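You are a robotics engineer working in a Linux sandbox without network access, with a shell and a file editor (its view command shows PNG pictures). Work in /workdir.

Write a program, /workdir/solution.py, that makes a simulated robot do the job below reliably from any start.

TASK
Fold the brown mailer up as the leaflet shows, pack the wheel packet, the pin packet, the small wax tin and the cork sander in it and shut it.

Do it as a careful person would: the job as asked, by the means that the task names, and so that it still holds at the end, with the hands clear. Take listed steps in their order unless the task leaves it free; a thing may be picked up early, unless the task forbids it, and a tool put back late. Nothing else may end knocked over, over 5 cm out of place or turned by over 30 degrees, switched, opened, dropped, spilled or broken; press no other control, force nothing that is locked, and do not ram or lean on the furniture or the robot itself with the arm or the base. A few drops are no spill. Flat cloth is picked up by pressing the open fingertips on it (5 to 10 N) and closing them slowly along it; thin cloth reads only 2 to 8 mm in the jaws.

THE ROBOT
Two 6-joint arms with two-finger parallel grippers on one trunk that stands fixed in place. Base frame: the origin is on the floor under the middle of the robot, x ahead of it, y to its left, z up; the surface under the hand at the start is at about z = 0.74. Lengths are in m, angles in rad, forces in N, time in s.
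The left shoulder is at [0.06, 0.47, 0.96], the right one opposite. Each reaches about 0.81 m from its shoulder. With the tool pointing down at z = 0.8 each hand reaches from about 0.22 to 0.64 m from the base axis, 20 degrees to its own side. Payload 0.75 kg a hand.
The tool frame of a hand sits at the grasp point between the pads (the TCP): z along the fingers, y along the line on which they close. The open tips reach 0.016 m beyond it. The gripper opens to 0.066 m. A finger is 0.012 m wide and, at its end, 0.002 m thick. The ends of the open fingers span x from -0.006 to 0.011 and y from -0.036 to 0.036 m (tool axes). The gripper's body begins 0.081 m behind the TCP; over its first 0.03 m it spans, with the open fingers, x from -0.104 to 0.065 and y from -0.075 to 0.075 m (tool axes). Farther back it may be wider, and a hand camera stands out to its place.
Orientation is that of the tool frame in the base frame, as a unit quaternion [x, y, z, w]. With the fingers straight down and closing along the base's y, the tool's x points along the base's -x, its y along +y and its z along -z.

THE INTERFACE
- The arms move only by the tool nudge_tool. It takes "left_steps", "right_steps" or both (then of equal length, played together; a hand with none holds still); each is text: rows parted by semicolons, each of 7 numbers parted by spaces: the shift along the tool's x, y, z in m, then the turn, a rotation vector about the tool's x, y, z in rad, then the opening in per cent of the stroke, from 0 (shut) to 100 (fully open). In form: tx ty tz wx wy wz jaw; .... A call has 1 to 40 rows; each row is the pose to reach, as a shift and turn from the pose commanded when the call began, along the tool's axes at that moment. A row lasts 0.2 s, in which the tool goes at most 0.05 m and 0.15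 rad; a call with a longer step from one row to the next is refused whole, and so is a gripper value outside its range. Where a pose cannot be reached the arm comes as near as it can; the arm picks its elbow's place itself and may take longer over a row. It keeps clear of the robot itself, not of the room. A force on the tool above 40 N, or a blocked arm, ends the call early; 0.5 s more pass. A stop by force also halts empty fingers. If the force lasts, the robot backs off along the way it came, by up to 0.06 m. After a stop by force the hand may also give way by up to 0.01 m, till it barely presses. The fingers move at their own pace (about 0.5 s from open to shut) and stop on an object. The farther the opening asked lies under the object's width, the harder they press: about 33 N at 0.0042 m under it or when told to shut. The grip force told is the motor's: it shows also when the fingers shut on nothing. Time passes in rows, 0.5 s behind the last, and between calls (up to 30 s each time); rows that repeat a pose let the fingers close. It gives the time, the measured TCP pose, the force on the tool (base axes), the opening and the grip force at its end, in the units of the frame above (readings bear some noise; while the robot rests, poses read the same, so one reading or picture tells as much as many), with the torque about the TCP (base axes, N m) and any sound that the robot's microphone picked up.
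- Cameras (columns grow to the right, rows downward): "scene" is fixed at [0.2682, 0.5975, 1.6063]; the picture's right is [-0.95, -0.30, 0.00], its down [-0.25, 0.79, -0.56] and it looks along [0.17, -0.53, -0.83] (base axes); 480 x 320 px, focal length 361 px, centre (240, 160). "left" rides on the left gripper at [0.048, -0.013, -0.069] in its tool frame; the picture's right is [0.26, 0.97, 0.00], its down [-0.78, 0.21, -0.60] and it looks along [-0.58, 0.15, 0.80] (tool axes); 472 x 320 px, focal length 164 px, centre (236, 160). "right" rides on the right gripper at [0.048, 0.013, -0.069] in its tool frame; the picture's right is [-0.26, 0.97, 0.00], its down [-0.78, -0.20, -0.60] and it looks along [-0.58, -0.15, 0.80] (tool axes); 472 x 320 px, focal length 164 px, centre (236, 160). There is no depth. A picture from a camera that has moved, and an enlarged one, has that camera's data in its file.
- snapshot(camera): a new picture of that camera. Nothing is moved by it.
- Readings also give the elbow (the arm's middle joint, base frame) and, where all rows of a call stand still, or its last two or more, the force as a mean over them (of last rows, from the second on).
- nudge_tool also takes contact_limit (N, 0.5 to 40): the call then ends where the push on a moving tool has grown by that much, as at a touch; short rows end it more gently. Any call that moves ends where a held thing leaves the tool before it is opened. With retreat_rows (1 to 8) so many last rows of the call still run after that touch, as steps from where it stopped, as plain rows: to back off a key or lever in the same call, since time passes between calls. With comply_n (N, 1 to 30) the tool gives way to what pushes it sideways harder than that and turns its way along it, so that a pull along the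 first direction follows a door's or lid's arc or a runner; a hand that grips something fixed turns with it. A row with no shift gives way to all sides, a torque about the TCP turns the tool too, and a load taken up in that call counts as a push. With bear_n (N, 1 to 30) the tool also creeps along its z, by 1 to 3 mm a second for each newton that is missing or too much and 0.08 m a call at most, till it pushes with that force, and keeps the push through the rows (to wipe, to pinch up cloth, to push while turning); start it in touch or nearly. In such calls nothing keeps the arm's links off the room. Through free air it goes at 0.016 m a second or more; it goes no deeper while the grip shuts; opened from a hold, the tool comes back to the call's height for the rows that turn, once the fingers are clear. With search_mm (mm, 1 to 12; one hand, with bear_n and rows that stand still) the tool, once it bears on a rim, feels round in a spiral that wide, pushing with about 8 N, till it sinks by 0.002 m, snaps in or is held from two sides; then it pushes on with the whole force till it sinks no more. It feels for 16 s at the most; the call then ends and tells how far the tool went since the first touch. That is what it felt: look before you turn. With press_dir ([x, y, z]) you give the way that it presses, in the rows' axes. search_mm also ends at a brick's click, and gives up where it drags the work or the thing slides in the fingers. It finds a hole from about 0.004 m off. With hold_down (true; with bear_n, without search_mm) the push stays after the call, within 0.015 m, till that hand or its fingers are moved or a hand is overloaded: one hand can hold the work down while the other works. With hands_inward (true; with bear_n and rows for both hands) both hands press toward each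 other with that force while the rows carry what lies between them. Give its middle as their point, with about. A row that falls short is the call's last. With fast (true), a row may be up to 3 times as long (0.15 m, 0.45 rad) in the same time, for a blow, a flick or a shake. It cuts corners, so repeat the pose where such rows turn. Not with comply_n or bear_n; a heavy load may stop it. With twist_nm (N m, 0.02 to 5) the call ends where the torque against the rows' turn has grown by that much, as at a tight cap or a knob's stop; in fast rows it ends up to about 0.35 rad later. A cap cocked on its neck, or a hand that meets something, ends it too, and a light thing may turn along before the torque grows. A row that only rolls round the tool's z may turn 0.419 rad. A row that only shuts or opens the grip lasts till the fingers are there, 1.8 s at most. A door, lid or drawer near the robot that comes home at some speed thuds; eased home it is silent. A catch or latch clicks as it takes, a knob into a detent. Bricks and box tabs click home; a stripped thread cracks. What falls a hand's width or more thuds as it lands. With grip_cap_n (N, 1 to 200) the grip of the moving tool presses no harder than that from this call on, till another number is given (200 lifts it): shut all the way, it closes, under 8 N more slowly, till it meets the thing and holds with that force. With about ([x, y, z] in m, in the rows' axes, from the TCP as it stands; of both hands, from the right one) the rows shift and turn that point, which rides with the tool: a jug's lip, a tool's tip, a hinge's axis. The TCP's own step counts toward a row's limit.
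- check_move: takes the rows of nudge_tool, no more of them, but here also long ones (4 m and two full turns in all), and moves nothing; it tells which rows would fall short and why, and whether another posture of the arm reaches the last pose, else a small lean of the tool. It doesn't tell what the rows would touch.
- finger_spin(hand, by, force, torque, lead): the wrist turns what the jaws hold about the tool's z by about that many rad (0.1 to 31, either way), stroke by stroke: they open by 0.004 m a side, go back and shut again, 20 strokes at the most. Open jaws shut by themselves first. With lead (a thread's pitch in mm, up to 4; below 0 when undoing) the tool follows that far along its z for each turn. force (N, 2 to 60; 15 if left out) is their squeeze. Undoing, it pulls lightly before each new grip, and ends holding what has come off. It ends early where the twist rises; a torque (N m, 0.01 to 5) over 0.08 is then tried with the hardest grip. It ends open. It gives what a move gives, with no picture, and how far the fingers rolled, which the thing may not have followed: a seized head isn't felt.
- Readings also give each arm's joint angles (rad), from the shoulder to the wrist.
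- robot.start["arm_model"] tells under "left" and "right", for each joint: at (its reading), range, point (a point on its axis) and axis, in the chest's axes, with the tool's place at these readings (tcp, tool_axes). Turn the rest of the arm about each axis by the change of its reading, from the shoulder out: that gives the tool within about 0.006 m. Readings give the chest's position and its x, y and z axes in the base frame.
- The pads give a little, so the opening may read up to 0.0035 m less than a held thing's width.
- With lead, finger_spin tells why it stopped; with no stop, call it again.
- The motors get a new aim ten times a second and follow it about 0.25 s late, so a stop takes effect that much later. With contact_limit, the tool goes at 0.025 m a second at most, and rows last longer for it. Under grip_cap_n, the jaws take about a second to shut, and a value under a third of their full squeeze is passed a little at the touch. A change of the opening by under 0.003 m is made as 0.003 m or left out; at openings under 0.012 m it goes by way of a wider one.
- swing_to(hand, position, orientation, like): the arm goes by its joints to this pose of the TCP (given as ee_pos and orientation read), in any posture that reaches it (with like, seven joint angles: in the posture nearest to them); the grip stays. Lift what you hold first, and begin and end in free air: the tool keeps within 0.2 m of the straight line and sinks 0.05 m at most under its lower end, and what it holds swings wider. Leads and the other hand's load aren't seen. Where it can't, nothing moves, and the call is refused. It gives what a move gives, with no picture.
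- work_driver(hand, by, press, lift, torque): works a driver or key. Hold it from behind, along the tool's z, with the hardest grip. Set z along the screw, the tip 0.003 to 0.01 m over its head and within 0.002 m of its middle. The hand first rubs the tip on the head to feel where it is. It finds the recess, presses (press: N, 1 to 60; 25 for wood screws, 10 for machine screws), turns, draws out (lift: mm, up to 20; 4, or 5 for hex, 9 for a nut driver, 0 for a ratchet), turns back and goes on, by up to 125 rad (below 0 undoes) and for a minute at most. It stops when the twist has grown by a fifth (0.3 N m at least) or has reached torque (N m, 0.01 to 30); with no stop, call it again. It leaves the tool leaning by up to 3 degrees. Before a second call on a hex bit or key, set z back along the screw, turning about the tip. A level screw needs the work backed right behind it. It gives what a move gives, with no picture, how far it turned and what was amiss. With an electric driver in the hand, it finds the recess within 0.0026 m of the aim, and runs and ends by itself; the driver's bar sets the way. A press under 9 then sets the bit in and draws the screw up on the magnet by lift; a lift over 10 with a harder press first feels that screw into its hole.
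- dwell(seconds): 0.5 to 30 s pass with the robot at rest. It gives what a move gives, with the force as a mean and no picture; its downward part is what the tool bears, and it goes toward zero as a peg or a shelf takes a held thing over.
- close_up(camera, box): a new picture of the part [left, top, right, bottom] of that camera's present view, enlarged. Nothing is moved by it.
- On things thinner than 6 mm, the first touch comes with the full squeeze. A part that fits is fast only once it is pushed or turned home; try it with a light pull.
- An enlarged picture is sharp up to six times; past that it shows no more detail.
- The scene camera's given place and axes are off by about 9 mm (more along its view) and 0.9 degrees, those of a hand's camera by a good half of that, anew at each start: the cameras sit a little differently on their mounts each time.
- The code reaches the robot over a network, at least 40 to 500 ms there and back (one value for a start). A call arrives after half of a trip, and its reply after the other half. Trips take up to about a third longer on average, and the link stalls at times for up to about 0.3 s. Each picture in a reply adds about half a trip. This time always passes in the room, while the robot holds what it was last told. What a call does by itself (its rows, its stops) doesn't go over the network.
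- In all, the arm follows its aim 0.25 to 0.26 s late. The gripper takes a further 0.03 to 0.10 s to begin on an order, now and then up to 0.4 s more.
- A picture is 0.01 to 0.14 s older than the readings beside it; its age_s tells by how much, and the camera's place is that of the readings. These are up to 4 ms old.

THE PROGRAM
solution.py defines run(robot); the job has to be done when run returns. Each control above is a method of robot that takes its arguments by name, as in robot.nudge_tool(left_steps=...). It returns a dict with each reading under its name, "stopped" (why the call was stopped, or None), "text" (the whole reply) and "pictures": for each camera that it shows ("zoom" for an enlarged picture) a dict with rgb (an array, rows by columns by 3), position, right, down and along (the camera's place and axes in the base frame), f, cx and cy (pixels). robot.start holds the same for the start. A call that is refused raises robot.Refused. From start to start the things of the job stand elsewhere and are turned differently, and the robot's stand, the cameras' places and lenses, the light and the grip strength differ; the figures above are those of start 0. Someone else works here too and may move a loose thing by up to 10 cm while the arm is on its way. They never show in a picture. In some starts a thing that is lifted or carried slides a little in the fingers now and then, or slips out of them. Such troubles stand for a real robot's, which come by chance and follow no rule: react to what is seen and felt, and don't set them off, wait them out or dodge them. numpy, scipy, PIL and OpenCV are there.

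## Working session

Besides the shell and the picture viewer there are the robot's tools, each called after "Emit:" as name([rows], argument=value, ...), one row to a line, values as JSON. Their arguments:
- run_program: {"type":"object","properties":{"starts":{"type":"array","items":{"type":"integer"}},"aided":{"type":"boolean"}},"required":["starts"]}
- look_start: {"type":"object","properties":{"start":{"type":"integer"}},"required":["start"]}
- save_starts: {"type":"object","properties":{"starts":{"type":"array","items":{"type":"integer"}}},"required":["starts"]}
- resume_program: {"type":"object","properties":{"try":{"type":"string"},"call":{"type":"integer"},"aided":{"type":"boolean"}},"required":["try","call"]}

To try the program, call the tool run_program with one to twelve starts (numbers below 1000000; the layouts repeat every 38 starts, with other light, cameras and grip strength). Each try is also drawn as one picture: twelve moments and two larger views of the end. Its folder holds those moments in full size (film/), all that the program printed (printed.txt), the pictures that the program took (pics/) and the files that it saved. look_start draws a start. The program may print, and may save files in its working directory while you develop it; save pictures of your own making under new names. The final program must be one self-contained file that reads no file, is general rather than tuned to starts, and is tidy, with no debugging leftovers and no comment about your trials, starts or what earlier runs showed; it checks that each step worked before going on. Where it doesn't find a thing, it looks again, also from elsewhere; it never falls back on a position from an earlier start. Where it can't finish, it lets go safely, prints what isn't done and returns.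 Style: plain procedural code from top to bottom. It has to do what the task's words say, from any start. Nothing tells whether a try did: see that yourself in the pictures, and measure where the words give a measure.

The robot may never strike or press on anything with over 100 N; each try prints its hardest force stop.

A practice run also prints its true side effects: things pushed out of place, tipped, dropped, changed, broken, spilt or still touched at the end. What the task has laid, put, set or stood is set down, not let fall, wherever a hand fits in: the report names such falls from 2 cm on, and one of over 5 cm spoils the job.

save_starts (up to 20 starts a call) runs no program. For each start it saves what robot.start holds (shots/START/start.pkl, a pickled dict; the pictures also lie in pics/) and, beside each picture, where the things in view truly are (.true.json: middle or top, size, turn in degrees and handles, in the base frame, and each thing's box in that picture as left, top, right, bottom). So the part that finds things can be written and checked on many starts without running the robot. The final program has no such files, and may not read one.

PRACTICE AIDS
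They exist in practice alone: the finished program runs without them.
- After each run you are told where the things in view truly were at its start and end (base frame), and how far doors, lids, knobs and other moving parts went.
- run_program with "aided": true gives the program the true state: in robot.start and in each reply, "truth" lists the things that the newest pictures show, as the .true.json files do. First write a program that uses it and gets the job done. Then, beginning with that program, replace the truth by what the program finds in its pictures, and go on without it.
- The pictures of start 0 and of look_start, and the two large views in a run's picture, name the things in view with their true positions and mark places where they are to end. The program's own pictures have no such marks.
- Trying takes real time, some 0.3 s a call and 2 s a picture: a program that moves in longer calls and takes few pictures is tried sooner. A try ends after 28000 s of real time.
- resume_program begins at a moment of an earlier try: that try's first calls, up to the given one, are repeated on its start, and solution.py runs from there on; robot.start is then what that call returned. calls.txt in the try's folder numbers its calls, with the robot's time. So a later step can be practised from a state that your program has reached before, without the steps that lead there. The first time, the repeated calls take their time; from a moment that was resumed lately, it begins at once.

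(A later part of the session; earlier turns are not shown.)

```bash
cd /workdir; ls dev; cat dev/exp.py
```

```text
arm.py
b.sh
base.py
clear.py
dbg.py
exp.py
exp_ears.py
exp_full.py
exp_walls.py
exp_wrap.py
exph.py
feas.py
flatfit.py
fold2.py
head.py
kin.py
ld.py
matplotlib_free.py
mock.py
model.py
moves.py
o.sh
plot.py
sheet.py
top.py
x.sh
def pic(u=-80): scenezoom(W(u,0,40),60)
def park():
    go('right',aim('right')[0]+UP*.04+D(.03,0,0)); go('right',aim('right')[0]+UP*.1+D(.05,0,0))
    swing('right',np.array([.35,-.35,.9]),radial('right',np.array([.35,-.35,.9]),0))
def tip_over(su,wall,h='left'):
    P,R,_=tip_pose_of(su,wall,0,1)
    swing(h,W(su*60,-90,170),radial(h,W(su*60,-90,170),0,-1.5),60)
    swing(h,P-R[:,2]*.05+UP*.06,R,60); go(h,P-R[:,2]*.04,learn=True); go(h,P,step=.01); rep('at wall')
    grip(h,0); rep('gripped')
    A=S['angles']; S['angles']={k:np.nan for k in PANELS}
    for a,b in((0,40),(40,80)):
        play({h:line(h,[tip_pose_of(su,wall,e,1,.002*min(1,e/20)) for e in np.linspace(a,b,int((b-a)/4)+1)[1:]])}); rep('tip %d'%b)
    pic()
    play({h:line(h,[tip_pose_of(su,wall,e,1) for e in range(76,-1,-4)])}); play({h:line(h,[tip_pose_of(su,a,0,1) for a in (wall+2,wall+4)])}); rep('down')
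    carry((.41,.31),-122); rep('carried')
    let_go(40); S['angles']=A; A.update(chain(su,38,0,0)); locate(); pic()
WR=[(25,0),(45,5),(70,15),(88,30),(90,50),(90,70),(90,90),(90,110),(90,130),(90,150),(90,165),(90,180)]
def wrap(su,sign,lean,v,h='left'):
    P,R,j=wrap_pose(su,*WR[0],sign,lean,v)
    out=D(su*.05,0,.02)
    swing(h,P+out+UP*.1,R,100); go(h,P+out,learn=True); S['angles'].update(chain(su,np.nan,0,0)); go(h,P,step=.015); rep('behind')
    for a,b in zip(WR,WR[1:]):
        play({h:line(h,[wrap_pose(su,*(np.array(a)+(np.array(b)-a)*k/6),sign,lean,v) for k in range(1,7)])}); rep(str(b))
    grip(h,0); rep('squeezed'); pic()
    grip(h,50); away(h,UP*.08); pic(); rep('off')
def nudge_back(su,h='left'):
    R=toward(0,50,su); w='wing'+'LR'[su>0]
    P=lambda a,off=5: on_face(w,(su*112,175),{'back':min(a,92),'lid':max(0,a-84)*.6},off)
    swing(h,P(72,14)+D(su*.07,0,.05),R,0); go(h,P(72,14),step=.015,learn=True); rep('behind')
    S['angles']['back']=np.nan
    play({h:line(h,[(P(a),R,0) for a in range(74,102,2)])}); rep('nudged')
    play({h:line(h,[(P(a),R,0) for a in range(98,76,-2)])}); go(h,aim(h)[0]+D(su*.07,0,.05)); rep('off'); S['angles']['back']=87
def run(robot):
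    setup(robot)
    try:
        S['angles']={'back':91,'front':88,'earBL':90,'earFL':90,**chain(-1,90,69,111)}
        h='left'
        grip(h,17,6); look('loose')
        u=(S['B'].T@(tip(h)-S['c']))[0]*1000
        pose=lambda v,z,a:(W(u,v,z),frame(tl((0,1),a),D(1,0,0)*np.sign(aim(h)[1][:,1]@D(1,0,0))),S[h]['jaw'])
        play({h:line(h,[pose(20,25,20),pose(38,20,45)],step=.004,turn=.02)}); look('leaning')
        grip(h,0,7); look('cap')
        for k in range(6):
            bear(h,[(*aim(h),0)]*4,(12,12,18,18,26,26)[k]); look('bear')
        settle(h)
        grip(h,50); away(h,UP*.08); look('off')
    except Trouble as e: print('TROUBLE',e)
    finally:
        save()
def look(t):
    pic(); rep(t)
```

```bash
cd /workdir; cat dev/head.py dev/kin.py dev/arm.py dev/model.py
```

```text
import numpy as np
import cv2
from scipy.ndimage import map_coordinates
from scipy.spatial.transform import Rotation as Rot


def unit(v):
    v = np.asarray(v, float)
    return v / np.linalg.norm(v)


def rotv(v):
    return cv2.Rodrigues(np.asarray(v, float).reshape(3, 1))[0]


def turn_of(R):
    return Rot.from_matrix(R).as_rotvec()


def frame(z, y):
    """Tool axes with the fingers along z, closing as nearly as may be along y."""
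    z = unit(z)
    y = unit(np.asarray(y, float) - z * np.dot(y, z))
    return np.column_stack([np.cross(y, z), y, z])


SIDE = {'left': 1, 'right': -1}
UPPER, FORE, HAND, BEND = 0.3059, 0.2999, 0.1999, 0.1962


def shoulder(h):
    return np.array([0.06, 0.47 * SIDE[h], 0.96])


def joints(h, p, R, flip=False):
    """Joint angles (six) for a TCP pose, or None when the wrist is out of reach."""
    w = p - HAND * R[:, 2] - shoulder(h)
    d = np.linalg.norm(w)
    if not 0.1 < d < UPPER + FORE - 0.001:
        return None
    az = np.arctan2(w[1], w[0])
    line = np.arctan2(np.hypot(w[0], w[1]), w[2])
    upper = line - np.arccos((UPPER ** 2 + d * d - FORE ** 2) / (2 * UPPER * d))
    fore = line + np.arccos((FORE ** 2 + d * d - UPPER ** 2) / (2 * FORE * d))
    M = (rotv([0, 0, az]) @ rotv([0, fore, 0])).T @ R
    s = -1 if flip else 1
    roll = np.arctan2(s * M[1, 2], s * M[0, 2])
    pitch = s * np.arccos(np.clip(M[2, 2], -1, 1))
    spin = np.arctan2(s * M[2, 1], -s * M[2, 0])
    k = -SIDE[h]
    return np.array([k * az, upper - BEND, fore - upper + BEND, k * roll, pitch, k * spin])


def pose_of(h, q):
    k = -SIDE[h]
    A = rotv([0, 0, k * q[0]])
    F = A @ rotv([0, q[1] + q[2], 0])
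    R = F @ rotv([0, 0, k * q[3]]) @ rotv([0, q[4], 0]) @ rotv([0, 0, k * q[5]])
    return shoulder(h) + UPPER * (A @ rotv([0, q[1] + BEND, 0]))[:, 2] + FORE * F[:, 2] + HAND * R[:, 2], R


def jacobian(h, q):
    """Rows: TCP shift and turn (base axes) for a turn of each joint."""
    p, R = pose_of(h, q)
    J = np.zeros((6, 6))
    for j in range(6):
        p1, R1 = pose_of(h, q + 1e-6 * np.eye(6)[j])
        M = R1 @ R.T
        J[:, j] = np.r_[p1 - p, M[2, 1], M[0, 2], M[1, 0]] / 1e-6
    return J


def weight(q):
    """Gravity's moment on the shoulder, in kg m."""
    return 0.741 * np.sin(q[1] + BEND) + 0.453 * np.sin(q[1] + q[2]) + 0.09 * np.sin(q[1] + q[2] + q[4] * np.cos(q[3]))


TIP = np.array([0.0025, 0, 0.016])
UP = np.array([0, 0, 1.0])
STIFF = np.array([250.0, 265, 227, 30, 100, 30])
S = {}


class Trouble(Exception):
    pass


def note_readings(r):
    for h in SIDE:
        if h + '_ee_pos' in r:
            a = S[h]
            a['p'] = np.array(r[h + '_ee_pos'])
            a['R'] = Rot.from_quat(r[h + '_orientation']).as_matrix()
            a['q'] = np.delete(r[h + '_joint angles'], 2)
            a['q'][:3] += np.linalg.lstsq(jacobian(h, a['q'])[:3, :3], a['p'] - pose_of(h, a['q'])[0], rcond=0.05)[0]
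            a['f'] = np.array(r.get(h + '_mean force', r[h + '_ft_force']))
            a['gap'] = r[h + '_finger_gap']
    return r


def call(name, **args):
    return note_readings(getattr(S['robot'], name)(**args))


def tip_pose(h, q):
    """Where the fingertips truly are at these joint readings."""
    p, R = pose_of(h, q + S[h]['off'])
    return p + R @ TIP + S[h]['bias'], R


def tip(h):
    return tip_pose(h, S[h]['q'])[0]


def aim(h):
    return tip_pose(h, S[h]['want'])


def reading_for(h, P, R):
    q = joints(h, P - R @ TIP - S[h]['bias'], R)
    return None if q is None else q - S[h]['off']


def lag(h, q, way):
    """How far the command must lead each joint as it moves this way (-1 to 1) against its friction."""
    g = weight(q)
    friction = np.array([0.003, 0.003 + 0.019 * g, 0.007, 0.003, 0.005, 0.003])
    trim = S[h]['trim']
    return way * friction + np.array([0, 0.0 - 0.026 * g, -0.004, 0, 0, 0]) + np.where(way > 0, trim[0], trim[1]) * np.abs(way)


def settle(h):
    """Command the pose that the arm reads, so that the command is known again."""
    a = S[h]
    a['cmd'] = a['p'], a['R']
    call('swing_to', hand=h, position=a['p'].tolist(), orientation=Rot.from_matrix(a['R']).as_quat().tolist())
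    a['want'] = a['q'].copy()


def begin(robot):
    S['robot'] = robot
    for h in SIDE:
        S[h] = dict(off=np.zeros(6), mount=np.zeros(6), way=np.zeros(6), trim=np.zeros((2, 6)), push=np.zeros(3), bias=np.zeros(3))
    note_readings(robot.start)
    call('dwell', seconds=0.5)
    for h in SIDE:
        settle(h)
        S[h]['jaw'] = min(100.0, round(S[h]['gap'] / 0.066 * 100 + 0.4))


def line(h, points, step=0.03, turn=0.1):
    """Joint rows that take the fingertips straight through points, each (place, axes, opening)."""
    p, R = aim(h)
    rows = []
    for p1, R1, jaw in points:
        w = turn_of(R.T @ R1)
        n = max(1, int(np.ceil(max(np.linalg.norm(p1 - p) / step, np.linalg.norm(w) / turn) - 1e-6)))
        for k in range(1, n + 1):
            q = reading_for(h, p + (p1 - p) * k / n, R @ rotv(w * k / n))
            if q is None:
                raise Trouble('the %s arm cannot reach %s' % (h, np.round(p1, 3)))
            rows.append((q, jaw))
        p, R = p1, R1
    return rows


def sweep(h, q1, jaw, q0=None):
    """Joint rows that turn all joints evenly to q1."""
    q0 = S[h]['want'] if q0 is None else q0
    n = int(max(np.abs(q1 - q0).max() / 0.1, np.abs((q1 - q0)[[1, 2, 4]].sum()) / 0.1,
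                np.linalg.norm(pose_of(h, q1)[0] - pose_of(h, q0)[0]) / 0.035)) + 1
    return [(q0 + (q1 - q0) * k / n, jaw) for k in range(1, n + 1)]


def play(rows, push=None, learn=False, **options):
    """Play joint rows of one or both arms; push is the force that a hand is to exert from now on."""
    n = max(len(v) for v in rows.values())
    poses = {}
    for h, v in rows.items():
        a = S[h]
        a['push'] = np.asarray((push or {}).get(h, np.zeros(3)), float)
        last, poses[h] = a['q'], []
        for q, jaw in v + [v[-1]] * (n - len(v)):
            a['way'] = np.clip(a['way'] + (q - last) / 0.0015, -1, 1)
            lead = lag(h, q, a['way'])
            if a['push'].any():
                lead = lead + jacobian(h, q)[:3].T @ a['push'] / STIFF
            poses[h].append(pose_of(h, q + lead) + (jaw,))
            last = q
    steps = {h: [] for h in rows}
    for k in range(n):
        before = {h: steps[h][-1] if k else S[h]['cmd'] for h in rows}
        w = {h: turn_of(before[h][1].T @ poses[h][k][1]) for h in rows}
        m = int(max(max(np.linalg.norm(poses[h][k][0] - before[h][0]) / 0.048, np.linalg.norm(w[h]) / 0.145) for h in rows)) + 1
        for h in rows:
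            p, R = before[h][:2]
            steps[h] += [(p + (poses[h][k][0] - p) * i / m, R @ rotv(w[h] * i / m), poses[h][k][2]) for i in range(1, m + 1)]
    start = {h: S[h]['q'] for h in rows}
    k = 0
    while k < len(steps[h]):
        end = min(k + 40, len(steps[h]))
        for h in rows:
            while any(np.linalg.norm(turn_of(S[h]['cmd'][1].T @ R)) > 2.8 for _, R, _ in steps[h][k:end]):
                end -= 1
        text = {}
        for h in rows:
            p0, R0 = S[h]['cmd']
            text[h + '_steps'] = ';'.join(' '.join('%.6f' % x for x in [*(R0.T @ (p - p0)), *turn_of(R0.T @ R), jaw])
                                          for p, R, jaw in steps[h][k:end])
            S[h]['cmd'], S[h]['jaw'] = steps[h][end - 1][:2], steps[h][end - 1][2]
        r = call('nudge_tool', **text, **options)
        if r['stopped'] or 'out of reach' in r['text']:
            for h in rows:
                a = S[h]
                a['cmd'], a['want'], a['way'] = (a['p'], a['R']), a['q'].copy(), np.zeros(6)
            print('move cut short:', r['stopped'] or r['text'][r['text'].index('out of reach'):].split('\n')[0])
            return False
        k = end
    for h, v in rows.items():
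        a = S[h]
        a['want'] = v[-1][0]
        if learn:
            moved = (np.abs(a['way']) > 0.99) & ((a['q'] - start[h]) * a['way'] > 0.004)
            miss = np.clip(a['want'] - a['q'], -0.01, 0.01) * moved
            a['trim'] += 0.6 * np.array([miss * (a['way'] > 0), miss * (a['way'] < 0)])
    return True


def go(h, P, R=None, jaw=None, step=0.03, turn=0.1, push=None, **options):
    point = np.asarray(P, float), aim(h)[1] if R is None else R, S[h]['jaw'] if jaw is None else jaw
    return play({h: line(h, [point], step, turn)}, push=None if push is None else {h: push}, **options)


def swing(h, P, R, jaw=None):
    q = reading_for(h, np.asarray(P, float), R)
    if q is None:
        raise Trouble('the %s arm cannot reach %s' % (h, np.round(P, 3)))
    return play({h: sweep(h, q, S[h]['jaw'] if jaw is None else jaw)}, learn=True)


def grip(h, jaw, force=200):
    """Move only the fingers; gives the gap at which they come to rest."""
    S[h]['jaw'] = jaw
    for _ in range(4):
        gap = S[h]['gap']
        call('nudge_tool', **{h + '_steps': '0 0 0 0 0 0 %.1f' % jaw}, grip_cap_n=force)
        if abs(S[h]['gap'] - gap) < 0.001 or abs(S[h]['gap'] - 0.00066 * jaw) < 0.001:
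            break
    return S[h]['gap']


# The blank, in mm: u to the right, v toward the lid. Each panel: parent, a point on its crease, crease direction, outline.
CARD = 3.0
TABLE = 0.74


def mirrored(half):
    return half + [(-u, v) for u, v in half[::-1]]


PANELS = {
    'base': (None, None, None, mirrored([(93.3, -56.5), (93.3, 56.5)])),
    'front': ('base', (0, -56.5), (-1, 0), mirrored([(4.2, -104.6), (8.8, -108.6), (11, -114.8), (89.9, -114.8), (89.9, -56.5)])),
    'back': ('base', (0, 56.5), (1, 0), mirrored([(89.9, 56.5), (89.9, 114.4)])),
    'lid': ('back', (0, 114.4), (1, 0), mirrored([(82.2, 114.4), (82.2, 224.6)])),
    'flap': ('lid', (0, 224.3), (1, 0), mirrored([(77.3, 224.6), (77.2, 254.2), (75.5, 262.9), (70.7, 270.4), (62.7, 275.2), (55, 276.7)])),
}
EAR = [(89.9, 59.6), (137.8, 59.7), (141.8, 63.7), (141.8, 96.7), (117.6, 110.6), (89.9, 112.5)]
for tag, sign in (('R', 1), ('L', -1)):
    for name, parent, crease, outline in (
            ('outer', 'base', 93.3, [(93.3, -56.9), (99, -57.8), (151.3, -57.8), (151.3, 57.8), (99, 57.8), (93.3, 56.9)]),
            ('top', 'outer' + tag, 151.3, [(151.3, -53.7), (158, -53.5), (158, 53.5), (151.3, 53.7)]),
            ('inner', 'top' + tag, 158, [(158, -53.5), (213.5, -50.6), (213.5, 50.6), (158, 53.5)]),
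            ('earF', 'front', 89.9, [(u, -v) for u, v in EAR[::-1]]),
            ('earB', 'back', 89.9, EAR),
            ('wing', 'lid', 81.9, [(82.2, 117.5), (91.2, 119), (98.8, 123), (106.5, 129.3), (114.6, 138.8), (123.3, 150.9),
                                   (130.4, 163.7), (130.4, 200.8), (82.2, 217.6)])):
        PANELS[name + tag] = (parent, (sign * crease, 0), (0, -sign), [(sign * u, v) for u, v in outline[::sign]])
SLOTS = [[(a * 84.2, b * 17.8), (a * 84.2, b * 41.4), (a * 88.9, b * 41.4), (a * 88.9, b * 17.8)][::a * b] for a in (1, -1) for b in (1, -1)]


def fold(angles):
    """Each panel's rotation and offset in the mailer's frame, for crease angles in degrees."""
    out = {}
    for name, (parent, at, axis, _) in PANELS.items():
        if parent is None:
            out[name] = np.eye(3), np.zeros(3)
            continue
        R0, t0 = out[parent]
        c, s = np.cos(np.radians(angles.get(name, 0))), np.sin(np.radians(angles.get(name, 0)))
        x, y = axis
        R = np.array([[c + x * x * (1 - c), 0, y * s], [0, c + y * y * (1 - c), -x * s], [-y * s, x * s, c]])
        p = np.array([at[0], at[1], CARD / 2])
        out[name] = R0 @ R, t0 + R0 @ (p - R @ p)
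    return out
```

```bash
cd /workdir; cat dev/dbg.py dev/exph.py dev/moves.py dev/fold2.py; cat dev/x.sh dev/o.sh
```

```text
# ---- development helpers ----
import pickle
np.set_printoptions(precision=4, suppress=True, linewidth=160)
LOG=[]; TR={}; SEEN=[]
OUT=open('out.txt','w')
def print(*a):
    OUT.write(' '.join(str(x) for x in a)+'\n'); OUT.flush()
SHORT={'front wall':'front','back wall':'back','lid':'lid','tuck flap':'flap'}
for _s,_t in(('left','L'),('right','R')):
    SHORT.update({_s+' outer wall':'outer'+_t,_s+' wall top':'top'+_t,_s+' inner wall':'inner'+_t,_s+' front ear':'earF'+_t,_s+' back ear':'earB'+_t,_s+' lid wing':'wing'+_t})
def _truth(r):
    if 'truth' in r:
        SEEN.clear()
        for t in r['truth']:
            n=t['name'].replace('brown mailer ',''); n=SHORT.get(n,n); TR[n]=t; SEEN.append(n)
def call(name, **args):
    r=note_readings(getattr(S['robot'], name)(**args)); _truth(r); S['t']=r.get('t',S.get('t',0))
    r['state']={h:{k:np.copy(S[h][k]) for k in('off','mount','way','q','want') if k in S[h]} for h in SIDE}
    LOG.append((name,args,r))
    for l in r['text'].split('\n'):
        if 'sound' in l or 'click' in l or 'heard' in l: print('   SOUND',l)
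    return r
def save(): pickle.dump(LOG,open('log.pkl','wb'))
def tangles(names=None):
    return ' '.join('%s=%.0f'%(n,TR[n]['now']) for n in sorted(SEEN) if 'now' in TR[n] and (abs(TR[n]['now'])>.7 if names is None else n in names))
def tframe():
    m=TR['brown mailer']; return np.array([m['centre'][0],m['centre'][1],.74]),rotv([0,0,np.radians(m['yaw'])])
def rep(tag,h='left'):
    m=TR.get('brown mailer'); B=S['B']
    print('#%d'%len(LOG),tag,h[0],np.round(B.T@(tip(h)-S['c'])*1000,1),'F',np.round(B.T@S[h]['f']),'g%.1f'%(S[h]['gap']*1000),*(['| box',np.round(B.T@(np.array(m['centre'])-S['c'])*1000),m['yaw'],m['tilt'],tangles()] if m else []))


def W(u,v,z): return S['c']+S['B']@np.array([u,v,z])/1000
def D(u,v,z): return S['B']@np.array([u,v,z],float)
def tl(d,t):
    t=np.radians(t); return unit(D(d[0],d[1],0))*np.sin(t)-np.array([0,0,np.cos(t)])
def best(h,p,z,y):
    c=[]
    for s in (1,-1):
        R=frame(z,s*np.asarray(y)); q=reading_for(h,p,R)
        if q is not None: c.append((abs(q[5]),s,R))
    return min(c)[2]
def radial(h,P,t,spin=0):
    d=P-shoulder(h); d[2]=0; d=unit(d); t=np.radians(t)
    return frame(d*np.sin(t)-np.array([0,0,np.cos(t)]),np.cross([0,0,1],d))@rotv([0,0,spin])
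def project(pic, P):
    d = np.asarray(P) - pic['position']
    z = d @ pic['along']
    return np.stack([pic['cx'] + pic['f'] * (d @ pic['right']) / z, pic['cy'] + pic['f'] * (d @ pic['down']) / z], -1)
def snap(c): return call('snapshot', camera=c)['pictures'][c]
def zoom(c, box): return call('close_up', camera=c, box=[float(b) for b in box])['pictures']['zoom']
def scenezoom(P, half=45):
    c = np.clip(project(S['scene'], P), [half, half / 1.5], [480 - half, 320 - half / 1.5])
    return zoom('scene', [c[0] - half, c[1] - half / 1.5, c[0] + half, c[1] + half / 1.5])
def setup(robot):
    robot_is_mock='G' in vars(robot); S['mock']=robot_is_mock
    _truth(robot.start); begin(robot)
    S['scene']=snap('scene'); S['angles']={}
    S['c'],S['B']=tframe()
    S['left']['off']=np.radians([2.2,1.5,-1.6,-7.1,1.9,1.0]); S['right']['off']=np.radians([-.5,-.9,1.6,1.8,-1.6,.6])
    S['left']['bias'][2]=.0022; S['right']['bias'][2]=-.0019
def locate():
    if not S['mock']: S['c'],S['B']=tframe()


def land(h, P, above=0.006, force=6):
    """Lower the fingertips onto whatever lies at P until they press lightly."""
    go(h, P + UP * (above + 0.012), step=0.015, learn=True)
    go(h, P + UP * above, step=0.006, learn=True)
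    free = S[h]['f'][2]
    for z in np.arange(above - 0.0015, -0.012, -0.0015):
        go(h, P + UP * z)
        if S[h]['f'][2] - free > force:
            return
    raise Trouble('the %s hand felt nothing where the mailer should lie' % h)


def bear(h, points, force, **options):
    """Follow the points while pushing straight down with this force."""
    return play({h: line(h, points, **options)}, bear_n=force, press_dir=(S[h]['cmd'][1].T @ -UP).tolist())


def away(h, shift):
    """Draw the hand off; the robot stops once where a held thing leaves the fingers."""
    P = aim(h)[0] + shift
    for _ in range(2):
        if go(h, P, step=0.015):
            return


def finger(h, d):
    """The tip of the finger that lies toward d."""
    P, R = tip_pose(h, S[h]['q'])
    return P + R[:, 1] * np.sign(R[:, 1] @ d) * S[h]['gap'] / 2


def fing(h, d):
    c, B = tframe()
    print('      A', np.round(B.T @ (finger(h, -d) - c) * 1000, 1), 'B', np.round(B.T @ (finger(h, d) - c) * 1000, 1), np.round(B.T @ S[h]['f']), 'g%.1f' % (S[h]['gap'] * 1000), tangles())


def pinch_roll(edge, inward, roll, cap, give, h='left', clear=6, lean=0):
    """Raise a flat panel: one finger presses behind its crease, the other takes its edge, and the hand rolls."""
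    d = D(*inward, 0)
    axis = np.cross(UP, d)
    pivot = W(*edge, CARD) + d * (0.066 - clear / 1000)
    R = best(h, pivot, tl((0, 1), lean), d)

    def pose(a, jaw=100):
        M = rotv(axis * np.radians(a))
        return pivot - M @ d * 0.033, M @ R, jaw

    def heights(a, force=12):
        bear(h, [pose(a)] * 3, force)
        return finger(h, -d)[2], finger(h, d)[2]

    P0, R0, _ = pose(-5)
    swing(h, P0 + UP * 0.08, R0, 100)
    grip(h, 100, cap)
    land(h, P0 + UP * 0.003, force=4)
    pivot = pivot + aim(h)[0] - P0
    table, a = heights(-5)[0], 0.5
    A, card = heights(a)
    B = card
    print('   step %.1f' % ((card - table) * 1000))
    held = card - table > 0.0015 or S['mock']
    if held:
        for _ in range(4):
            miss = (A - table) - (B - card) - 0.0007
            if abs(miss) < 0.00025:
                break
            a -= 0.8 * np.degrees(miss / 0.066)
            A, B = heights(a, 14)
        held = grip(h, 66, cap) > 0.047 or S['mock']; fing(h, d)
    if held:
        jaw = (S[h]['gap'] - give) / 0.00066
        bear(h, [pose(a + (roll - a) * (k / 36) ** 1.6, jaw) for k in range(1, 37)], 10); fing(h, d)
    away(h, UP * 0.05 + d * 0.01); settle(h); rep('off')
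    return held


def panel_pose(hold, angles, back=0, gap=0):
    """The hand on a panel (name, place, heading, side), turned back about the fingertip on the panel's outer face."""
    panel, at, heading, sign = hold
    M, t = fold(angles)[panel]
    normal, z, back = S['B'] @ M[:, 2], S['B'] @ M @ unit([*heading, 0]), np.radians(back)
    y, z = np.cos(back) * normal - np.sin(back) * z, np.cos(back) * z + np.sin(back) * normal
    P = W(*(M @ [*at, CARD / 2] + t))
    if gap:
        P = P - normal * 0.0015 + y * gap / 2000
    return P, frame(z, sign * y), min(100, gap / 0.66)


def between(a, b, step=4):
    """Crease angles on the way from a to b."""
    n = int(max(abs(b.get(k, 0) - a.get(k, 0)) for k in {**a, **b}) / step) + 1
    return [{k: a.get(k, 0) + (b.get(k, 0) - a.get(k, 0)) * i / n for k in {**a, **b}} for i in range(1, n + 1)]


def take(hold, angles, gap=44, h='left', back=0.035):
    P, R, _ = panel_pose(hold, angles)
    before = P - unit(R[:, 2] * [1, 1, 0]) * back
    swing(h, before + UP * 0.07, R, gap / 0.66)
    go(h, before, step=0.01, learn=True)
    go(h, P, step=0.006); rep('at edge')
    grip(h, 0); rep('gripped')
    if not 0.001 < S[h]['gap'] < 0.008: raise Trouble('missed')


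def bend(hold, path, h='left'):
    for a, b in zip(path, path[1:]):
        S["angles"].update({k: np.nan for k in b})
        play({h: line(h, [panel_pose(hold, c) for c in between(a, b)])}); rep('bend')
        S['angles'].update(b)


def let_go(gap=24, h='left', back=0.05):
    grip(h, gap / 0.66)
    P, R = aim(h)
    away(h, -R[:, 2] * back); rep('off')


def carry(c1, yaw1, h='left', **options):
    """Move the hand so that the mailer, held by it, comes to this place and heading."""
    P, R = aim(h)
    c0, B0 = S['c'], S['B']
    c1 = np.array([*c1, TABLE])
    turn = turn_of(rotv([0, 0, np.radians(yaw1)]) @ B0.T)
    points = [(c0 + (c1 - c0) * s + rotv(turn * s) @ (P - c0), rotv(turn * s) @ R, S[h]['jaw']) for s in np.linspace(0, 1, 9)[1:]]
    play({h: line(h, points, step=0.01, turn=0.05)}, **options)
    S['c'], S['B'] = c1, rotv(turn) @ B0


def drag(at, c1, yaw1, h='left'):
    P = W(*at, 3)
    swing(h, P + UP * 0.08, best(h, P, -UP, D(0, 1, 0)), 100)
    land(h, P, force=4); rep('on')
    carry(c1, yaw1, bear_n=6); rep('dragged')
    go(h, aim(h)[0] + UP * 0.06); settle(h)


def hold_down(at, force=16, h='right'):
    """Pin the mailer to the table with the open fingertips of the idle hand."""
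    P = W(*at, CARD)
    tilt = np.interp(np.hypot(*(P - shoulder(h))[:2]), [0.55, 0.64, 0.72], [5, 28, 47])
    R = radial(h, P, tilt)
    swing(h, P + UP * 0.16 + D(0.04 * np.sign(at[0]), 0, 0), R, 100)
    land(h, P, force=4)
    play({h: line(h, [(aim(h)[0], R, 100)] * 6)}, bear_n=force, press_dir=(S[h]['cmd'][1].T @ -UP).tolist(), hold_down=True)
    rep('held', h)


def on_face(panel, at, angles, off=0):
    """The point off mm beyond a panel's outer face."""
    M, t = fold(angles)[panel]
    return W(*(M @ [*at, -off] + t))


def toward(azimuth, tilt, su=-1):
    """Tool axes, camera on top, for fingers tilted toward an azimuth (0 inward from the side, 90 toward the lid)."""
    d = D(-su * np.cos(np.radians(azimuth)), np.sin(np.radians(azimuth)), 0)
    return frame(d * np.sin(np.radians(tilt)) - UP * np.cos(np.radians(tilt)), np.cross(d, UP))


def back_ear_pose(su, wall, e):
    ear = 'earB' + 'LR'[su > 0]
    P = on_face(ear, (su * 130, 72), {'back': wall, ear: e}, 4.5)
    return P, toward(np.interp(e, [70, 160], [0, 65]), np.interp(e, [30, 90], [44, 38]), su), 0


def front_ear_pose(su, wall, e, sign, r=30):
    ear = 'earF' + 'LR'[su > 0]
    angles = {'front': wall, ear: e}
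    off = 9 * np.cos(np.radians(e / 2))
    a = on_face('front', (su * (89.9 - r), -95), angles, off)
    b = on_face(ear, (su * (89.9 + r), -95), angles, off)
    z = tl((0, 1), np.interp(e, [0, 120], [10, 0]))
    return (a + b) / 2, frame(z, sign * (a - b)), min(100, np.linalg.norm(a - b) / 0.00066)


def chain(su, outer, top, inner):
    t = 'LR'[su > 0]
    return {'outer' + t: outer, 'top' + t: top, 'inner' + t: inner}


def wrap_pose(su, outer, rest, sign, lean=10, v=0, r=40):
    """One fingertip on the inner wall, which stands at rest degrees to the outer wall; the other finger behind the outer wall."""
    angles = chain(su, outer, rest / 2, rest / 2)
    M, t = fold(angles)['inner' + 'LR'[su > 0]]
    b = M @ [su * (158 + r), v, 0] + t
    tilt = np.radians(np.interp(outer + rest, [110, 150, 180, 210, 235], [48, 42, 30, 12, 0]))
    y = np.array([-su * np.cos(tilt), 0, np.sin(tilt)])
    gap = min(66, (95.5 - su * b[0]) / np.cos(tilt) + 4 * (90 - outer))
    z = np.array([-su * np.sin(tilt), np.tan(np.radians(lean)), -np.cos(tilt)])
    return W(*(b - y * gap / 2)), frame(D(*z), sign * D(*y)), gap / 0.66


def tip_pose_of(su, wall, a, sign, drop=0.0):
    """The hand on the front wall while the box is tipped by a degrees over a side crease."""
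    P, R, _ = panel_pose(('front', (-su * 30, -100), (su * 0.64, 0.77), sign), {'front': wall})
    M, pivot = rotv(D(0, su * np.radians(a), 0)), W(su * 93.3, 0, 1.5)
    return pivot + M @ (P - pivot) - UP * drop, M @ R, 0
#!/bin/bash
cd /workdir; dev/b.sh head.py kin.py arm.py model.py dbg.py exph.py moves.py fold2.py exp.py && python3 dev/mock.py ${1:-36}
cd /workdir; cat $(ls -d runs/* | tail -1)/out.txt | grep -v '^      A' | sed -E 's/ [a-zA-Z]+=-?[012]( |$)/ /g;s/ [a-zA-Z]+=-?[012]( |$)/ /g' | cut -c1-${1:-200}
```

Emit:
resume_program(try="049_start36", call=304, aided=true)

```text
start 36: the program ran to its end; ended at 550 s after 26 calls; force stops 0; side effects: none; picture: runs/050_start36/film.png
truly, at the start (base frame, m): brown mailer middle [0.33, 0.13, 0.741], turned -84.0 degrees; wheel packet middle [0.423, -0.206, 0.765], turned -6.0 degrees; brown mailer inside top [0.334, 0.13, 0.743], turned -84.0 degrees; pin packet middle [0.421, -0.278, 0.765], turned 7.0 degrees; small wax tin middle [0.329, -0.206, 0.765], turned -90.0 degrees; cork sander middle [0.329, -0.278, 0.765], turned -12.0 degrees; goods board middle [0.375, -0.24, 0.748], turned -90.0 degrees; brown mailer right outer wall middle [0.343, 0.008, 0.741], turned to -0.0 degrees (shut 90.0, open 0.0); brown mailer right back ear middle [0.426, 0.024, 0.741], turned to 0.0 degrees (shut 90.0, open 0.0); brown mailer back wall middle [0.416, 0.139, 0.741], turned to -0.0 degrees (shut 90.0, open 0.0); brown mailer right wall top middle [0.346, -0.024, 0.741], turned to 0.0 degrees (shut 90.0, open 0.0); brown mailer right front ear middle [0.258, 0.007, 0.741], turned to -0.0 degrees (shut 90.0, open 0.0); brown mailer front wall middle [0.246, 0.121, 0.741],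 turned to 0.0 degrees (shut 90.0, open 0.0); brown mailer right inner wall middle [0.35, -0.056, 0.741], turned to 0.0 degrees (shut 90.0, open 0.0); brown mailer right lid wing middle [0.51, 0.045, 0.741], turned to 0.0 degrees (shut 90.0, open 0.0); brown mailer lid middle [0.499, 0.147, 0.741], turned to -0.0 degrees (shut 90.0, open 0.0)
truly, at the end (base frame, m): brown mailer middle [0.438, 0.318, 0.742], turned -138.0 degrees; wheel packet middle [0.423, -0.206, 0.765], turned -6.0 degrees; brown mailer inside top [0.441, 0.315, 0.743], turned -138.0 degrees; pin packet middle [0.421, -0.278, 0.765], turned 7.0 degrees; small wax tin middle [0.329, -0.206, 0.765], turned -90.0 degrees; cork sander middle [0.329, -0.278, 0.765], turned -12.0 degrees; brown mailer right lid wing middle [0.396, 0.21, 0.855], turned to 1.5 degrees (shut 90.0, open 0.0); brown mailer left wall top middle [0.505, 0.379, 0.802], turned to 65.4 degrees (shut 90.0, open 0.0); brown mailer left inner wall middle [0.488, 0.363, 0.784], turned to 68.2 degrees (shut 90.0, open 0.0); brown mailer left lid wing middle [0.55, 0.348, 0.856], turned to 0.9 degrees (shut 90.0, open 0.0); brown mailer left outer wall middle [0.508, 0.381, 0.772], turned to 89.6 degrees (shut 90.0, open 0.0); brown mailer right back ear middle [0.393, 0.197, 0.769], turned to -9.6 degrees (shut 90.0, open 0.0); brown mailer lid middle [0.473, 0.278, 0.855], turned to 0.7 degrees (shut 90.0, open 0.0); brown mailer back wall middle [0.475, 0.277, 0.771], turned to 91.3 degrees (shut 90.0, open 0.0); brown mailer front wall middle [0.398, 0.363, 0.77], turned to 82.2 degrees (shut 90.0, open 0.0); brown mailer right outer wall middle [0.347, 0.237, 0.742], turned to 1.2 degrees (shut 90.0, open 0.0)
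truly, parts that move: brown mailer right outer wall turns from 90 (shut) to 0 (open) degrees: -0 at the start, -0 to 2.1 on the way, 1.2 at the end; brown mailer right back ear turns from 90 (shut) to 0 (open) degrees: 0 at the start, -9.6 to 0 on the way, -9.6 at the end; brown mailer back wall turns from 90 (shut) to 0 (open) degrees: -0 at the start, -0 to 91.5 on the way, 91.3 at the end; brown mailer right wall top turns from 90 (shut) to 0 (open) degrees: 0 at the start, -0.3 to 0 on the way, -0.2 at the end; brown mailer right front ear turns from 90 (shut) to 0 (open) degrees: -0 at the start, -0 to -0 on the way, -0 at the end; brown mailer front wall turns from 90 (shut) to 0 (open) degrees: 0 at the start, 0 to 88.3 on the way, 82.2 at the end; brown mailer right inner wall turns from 90 (shut) to 0 (open) degrees: 0 at the start, 0 to 0.3 on the way, 0.2 at the end; brown mailer right lid wing turns from 90 (shut) to 0 (open) degrees: 0 at the start, 0 to 9.9 on the way, 1.5 at the end
```

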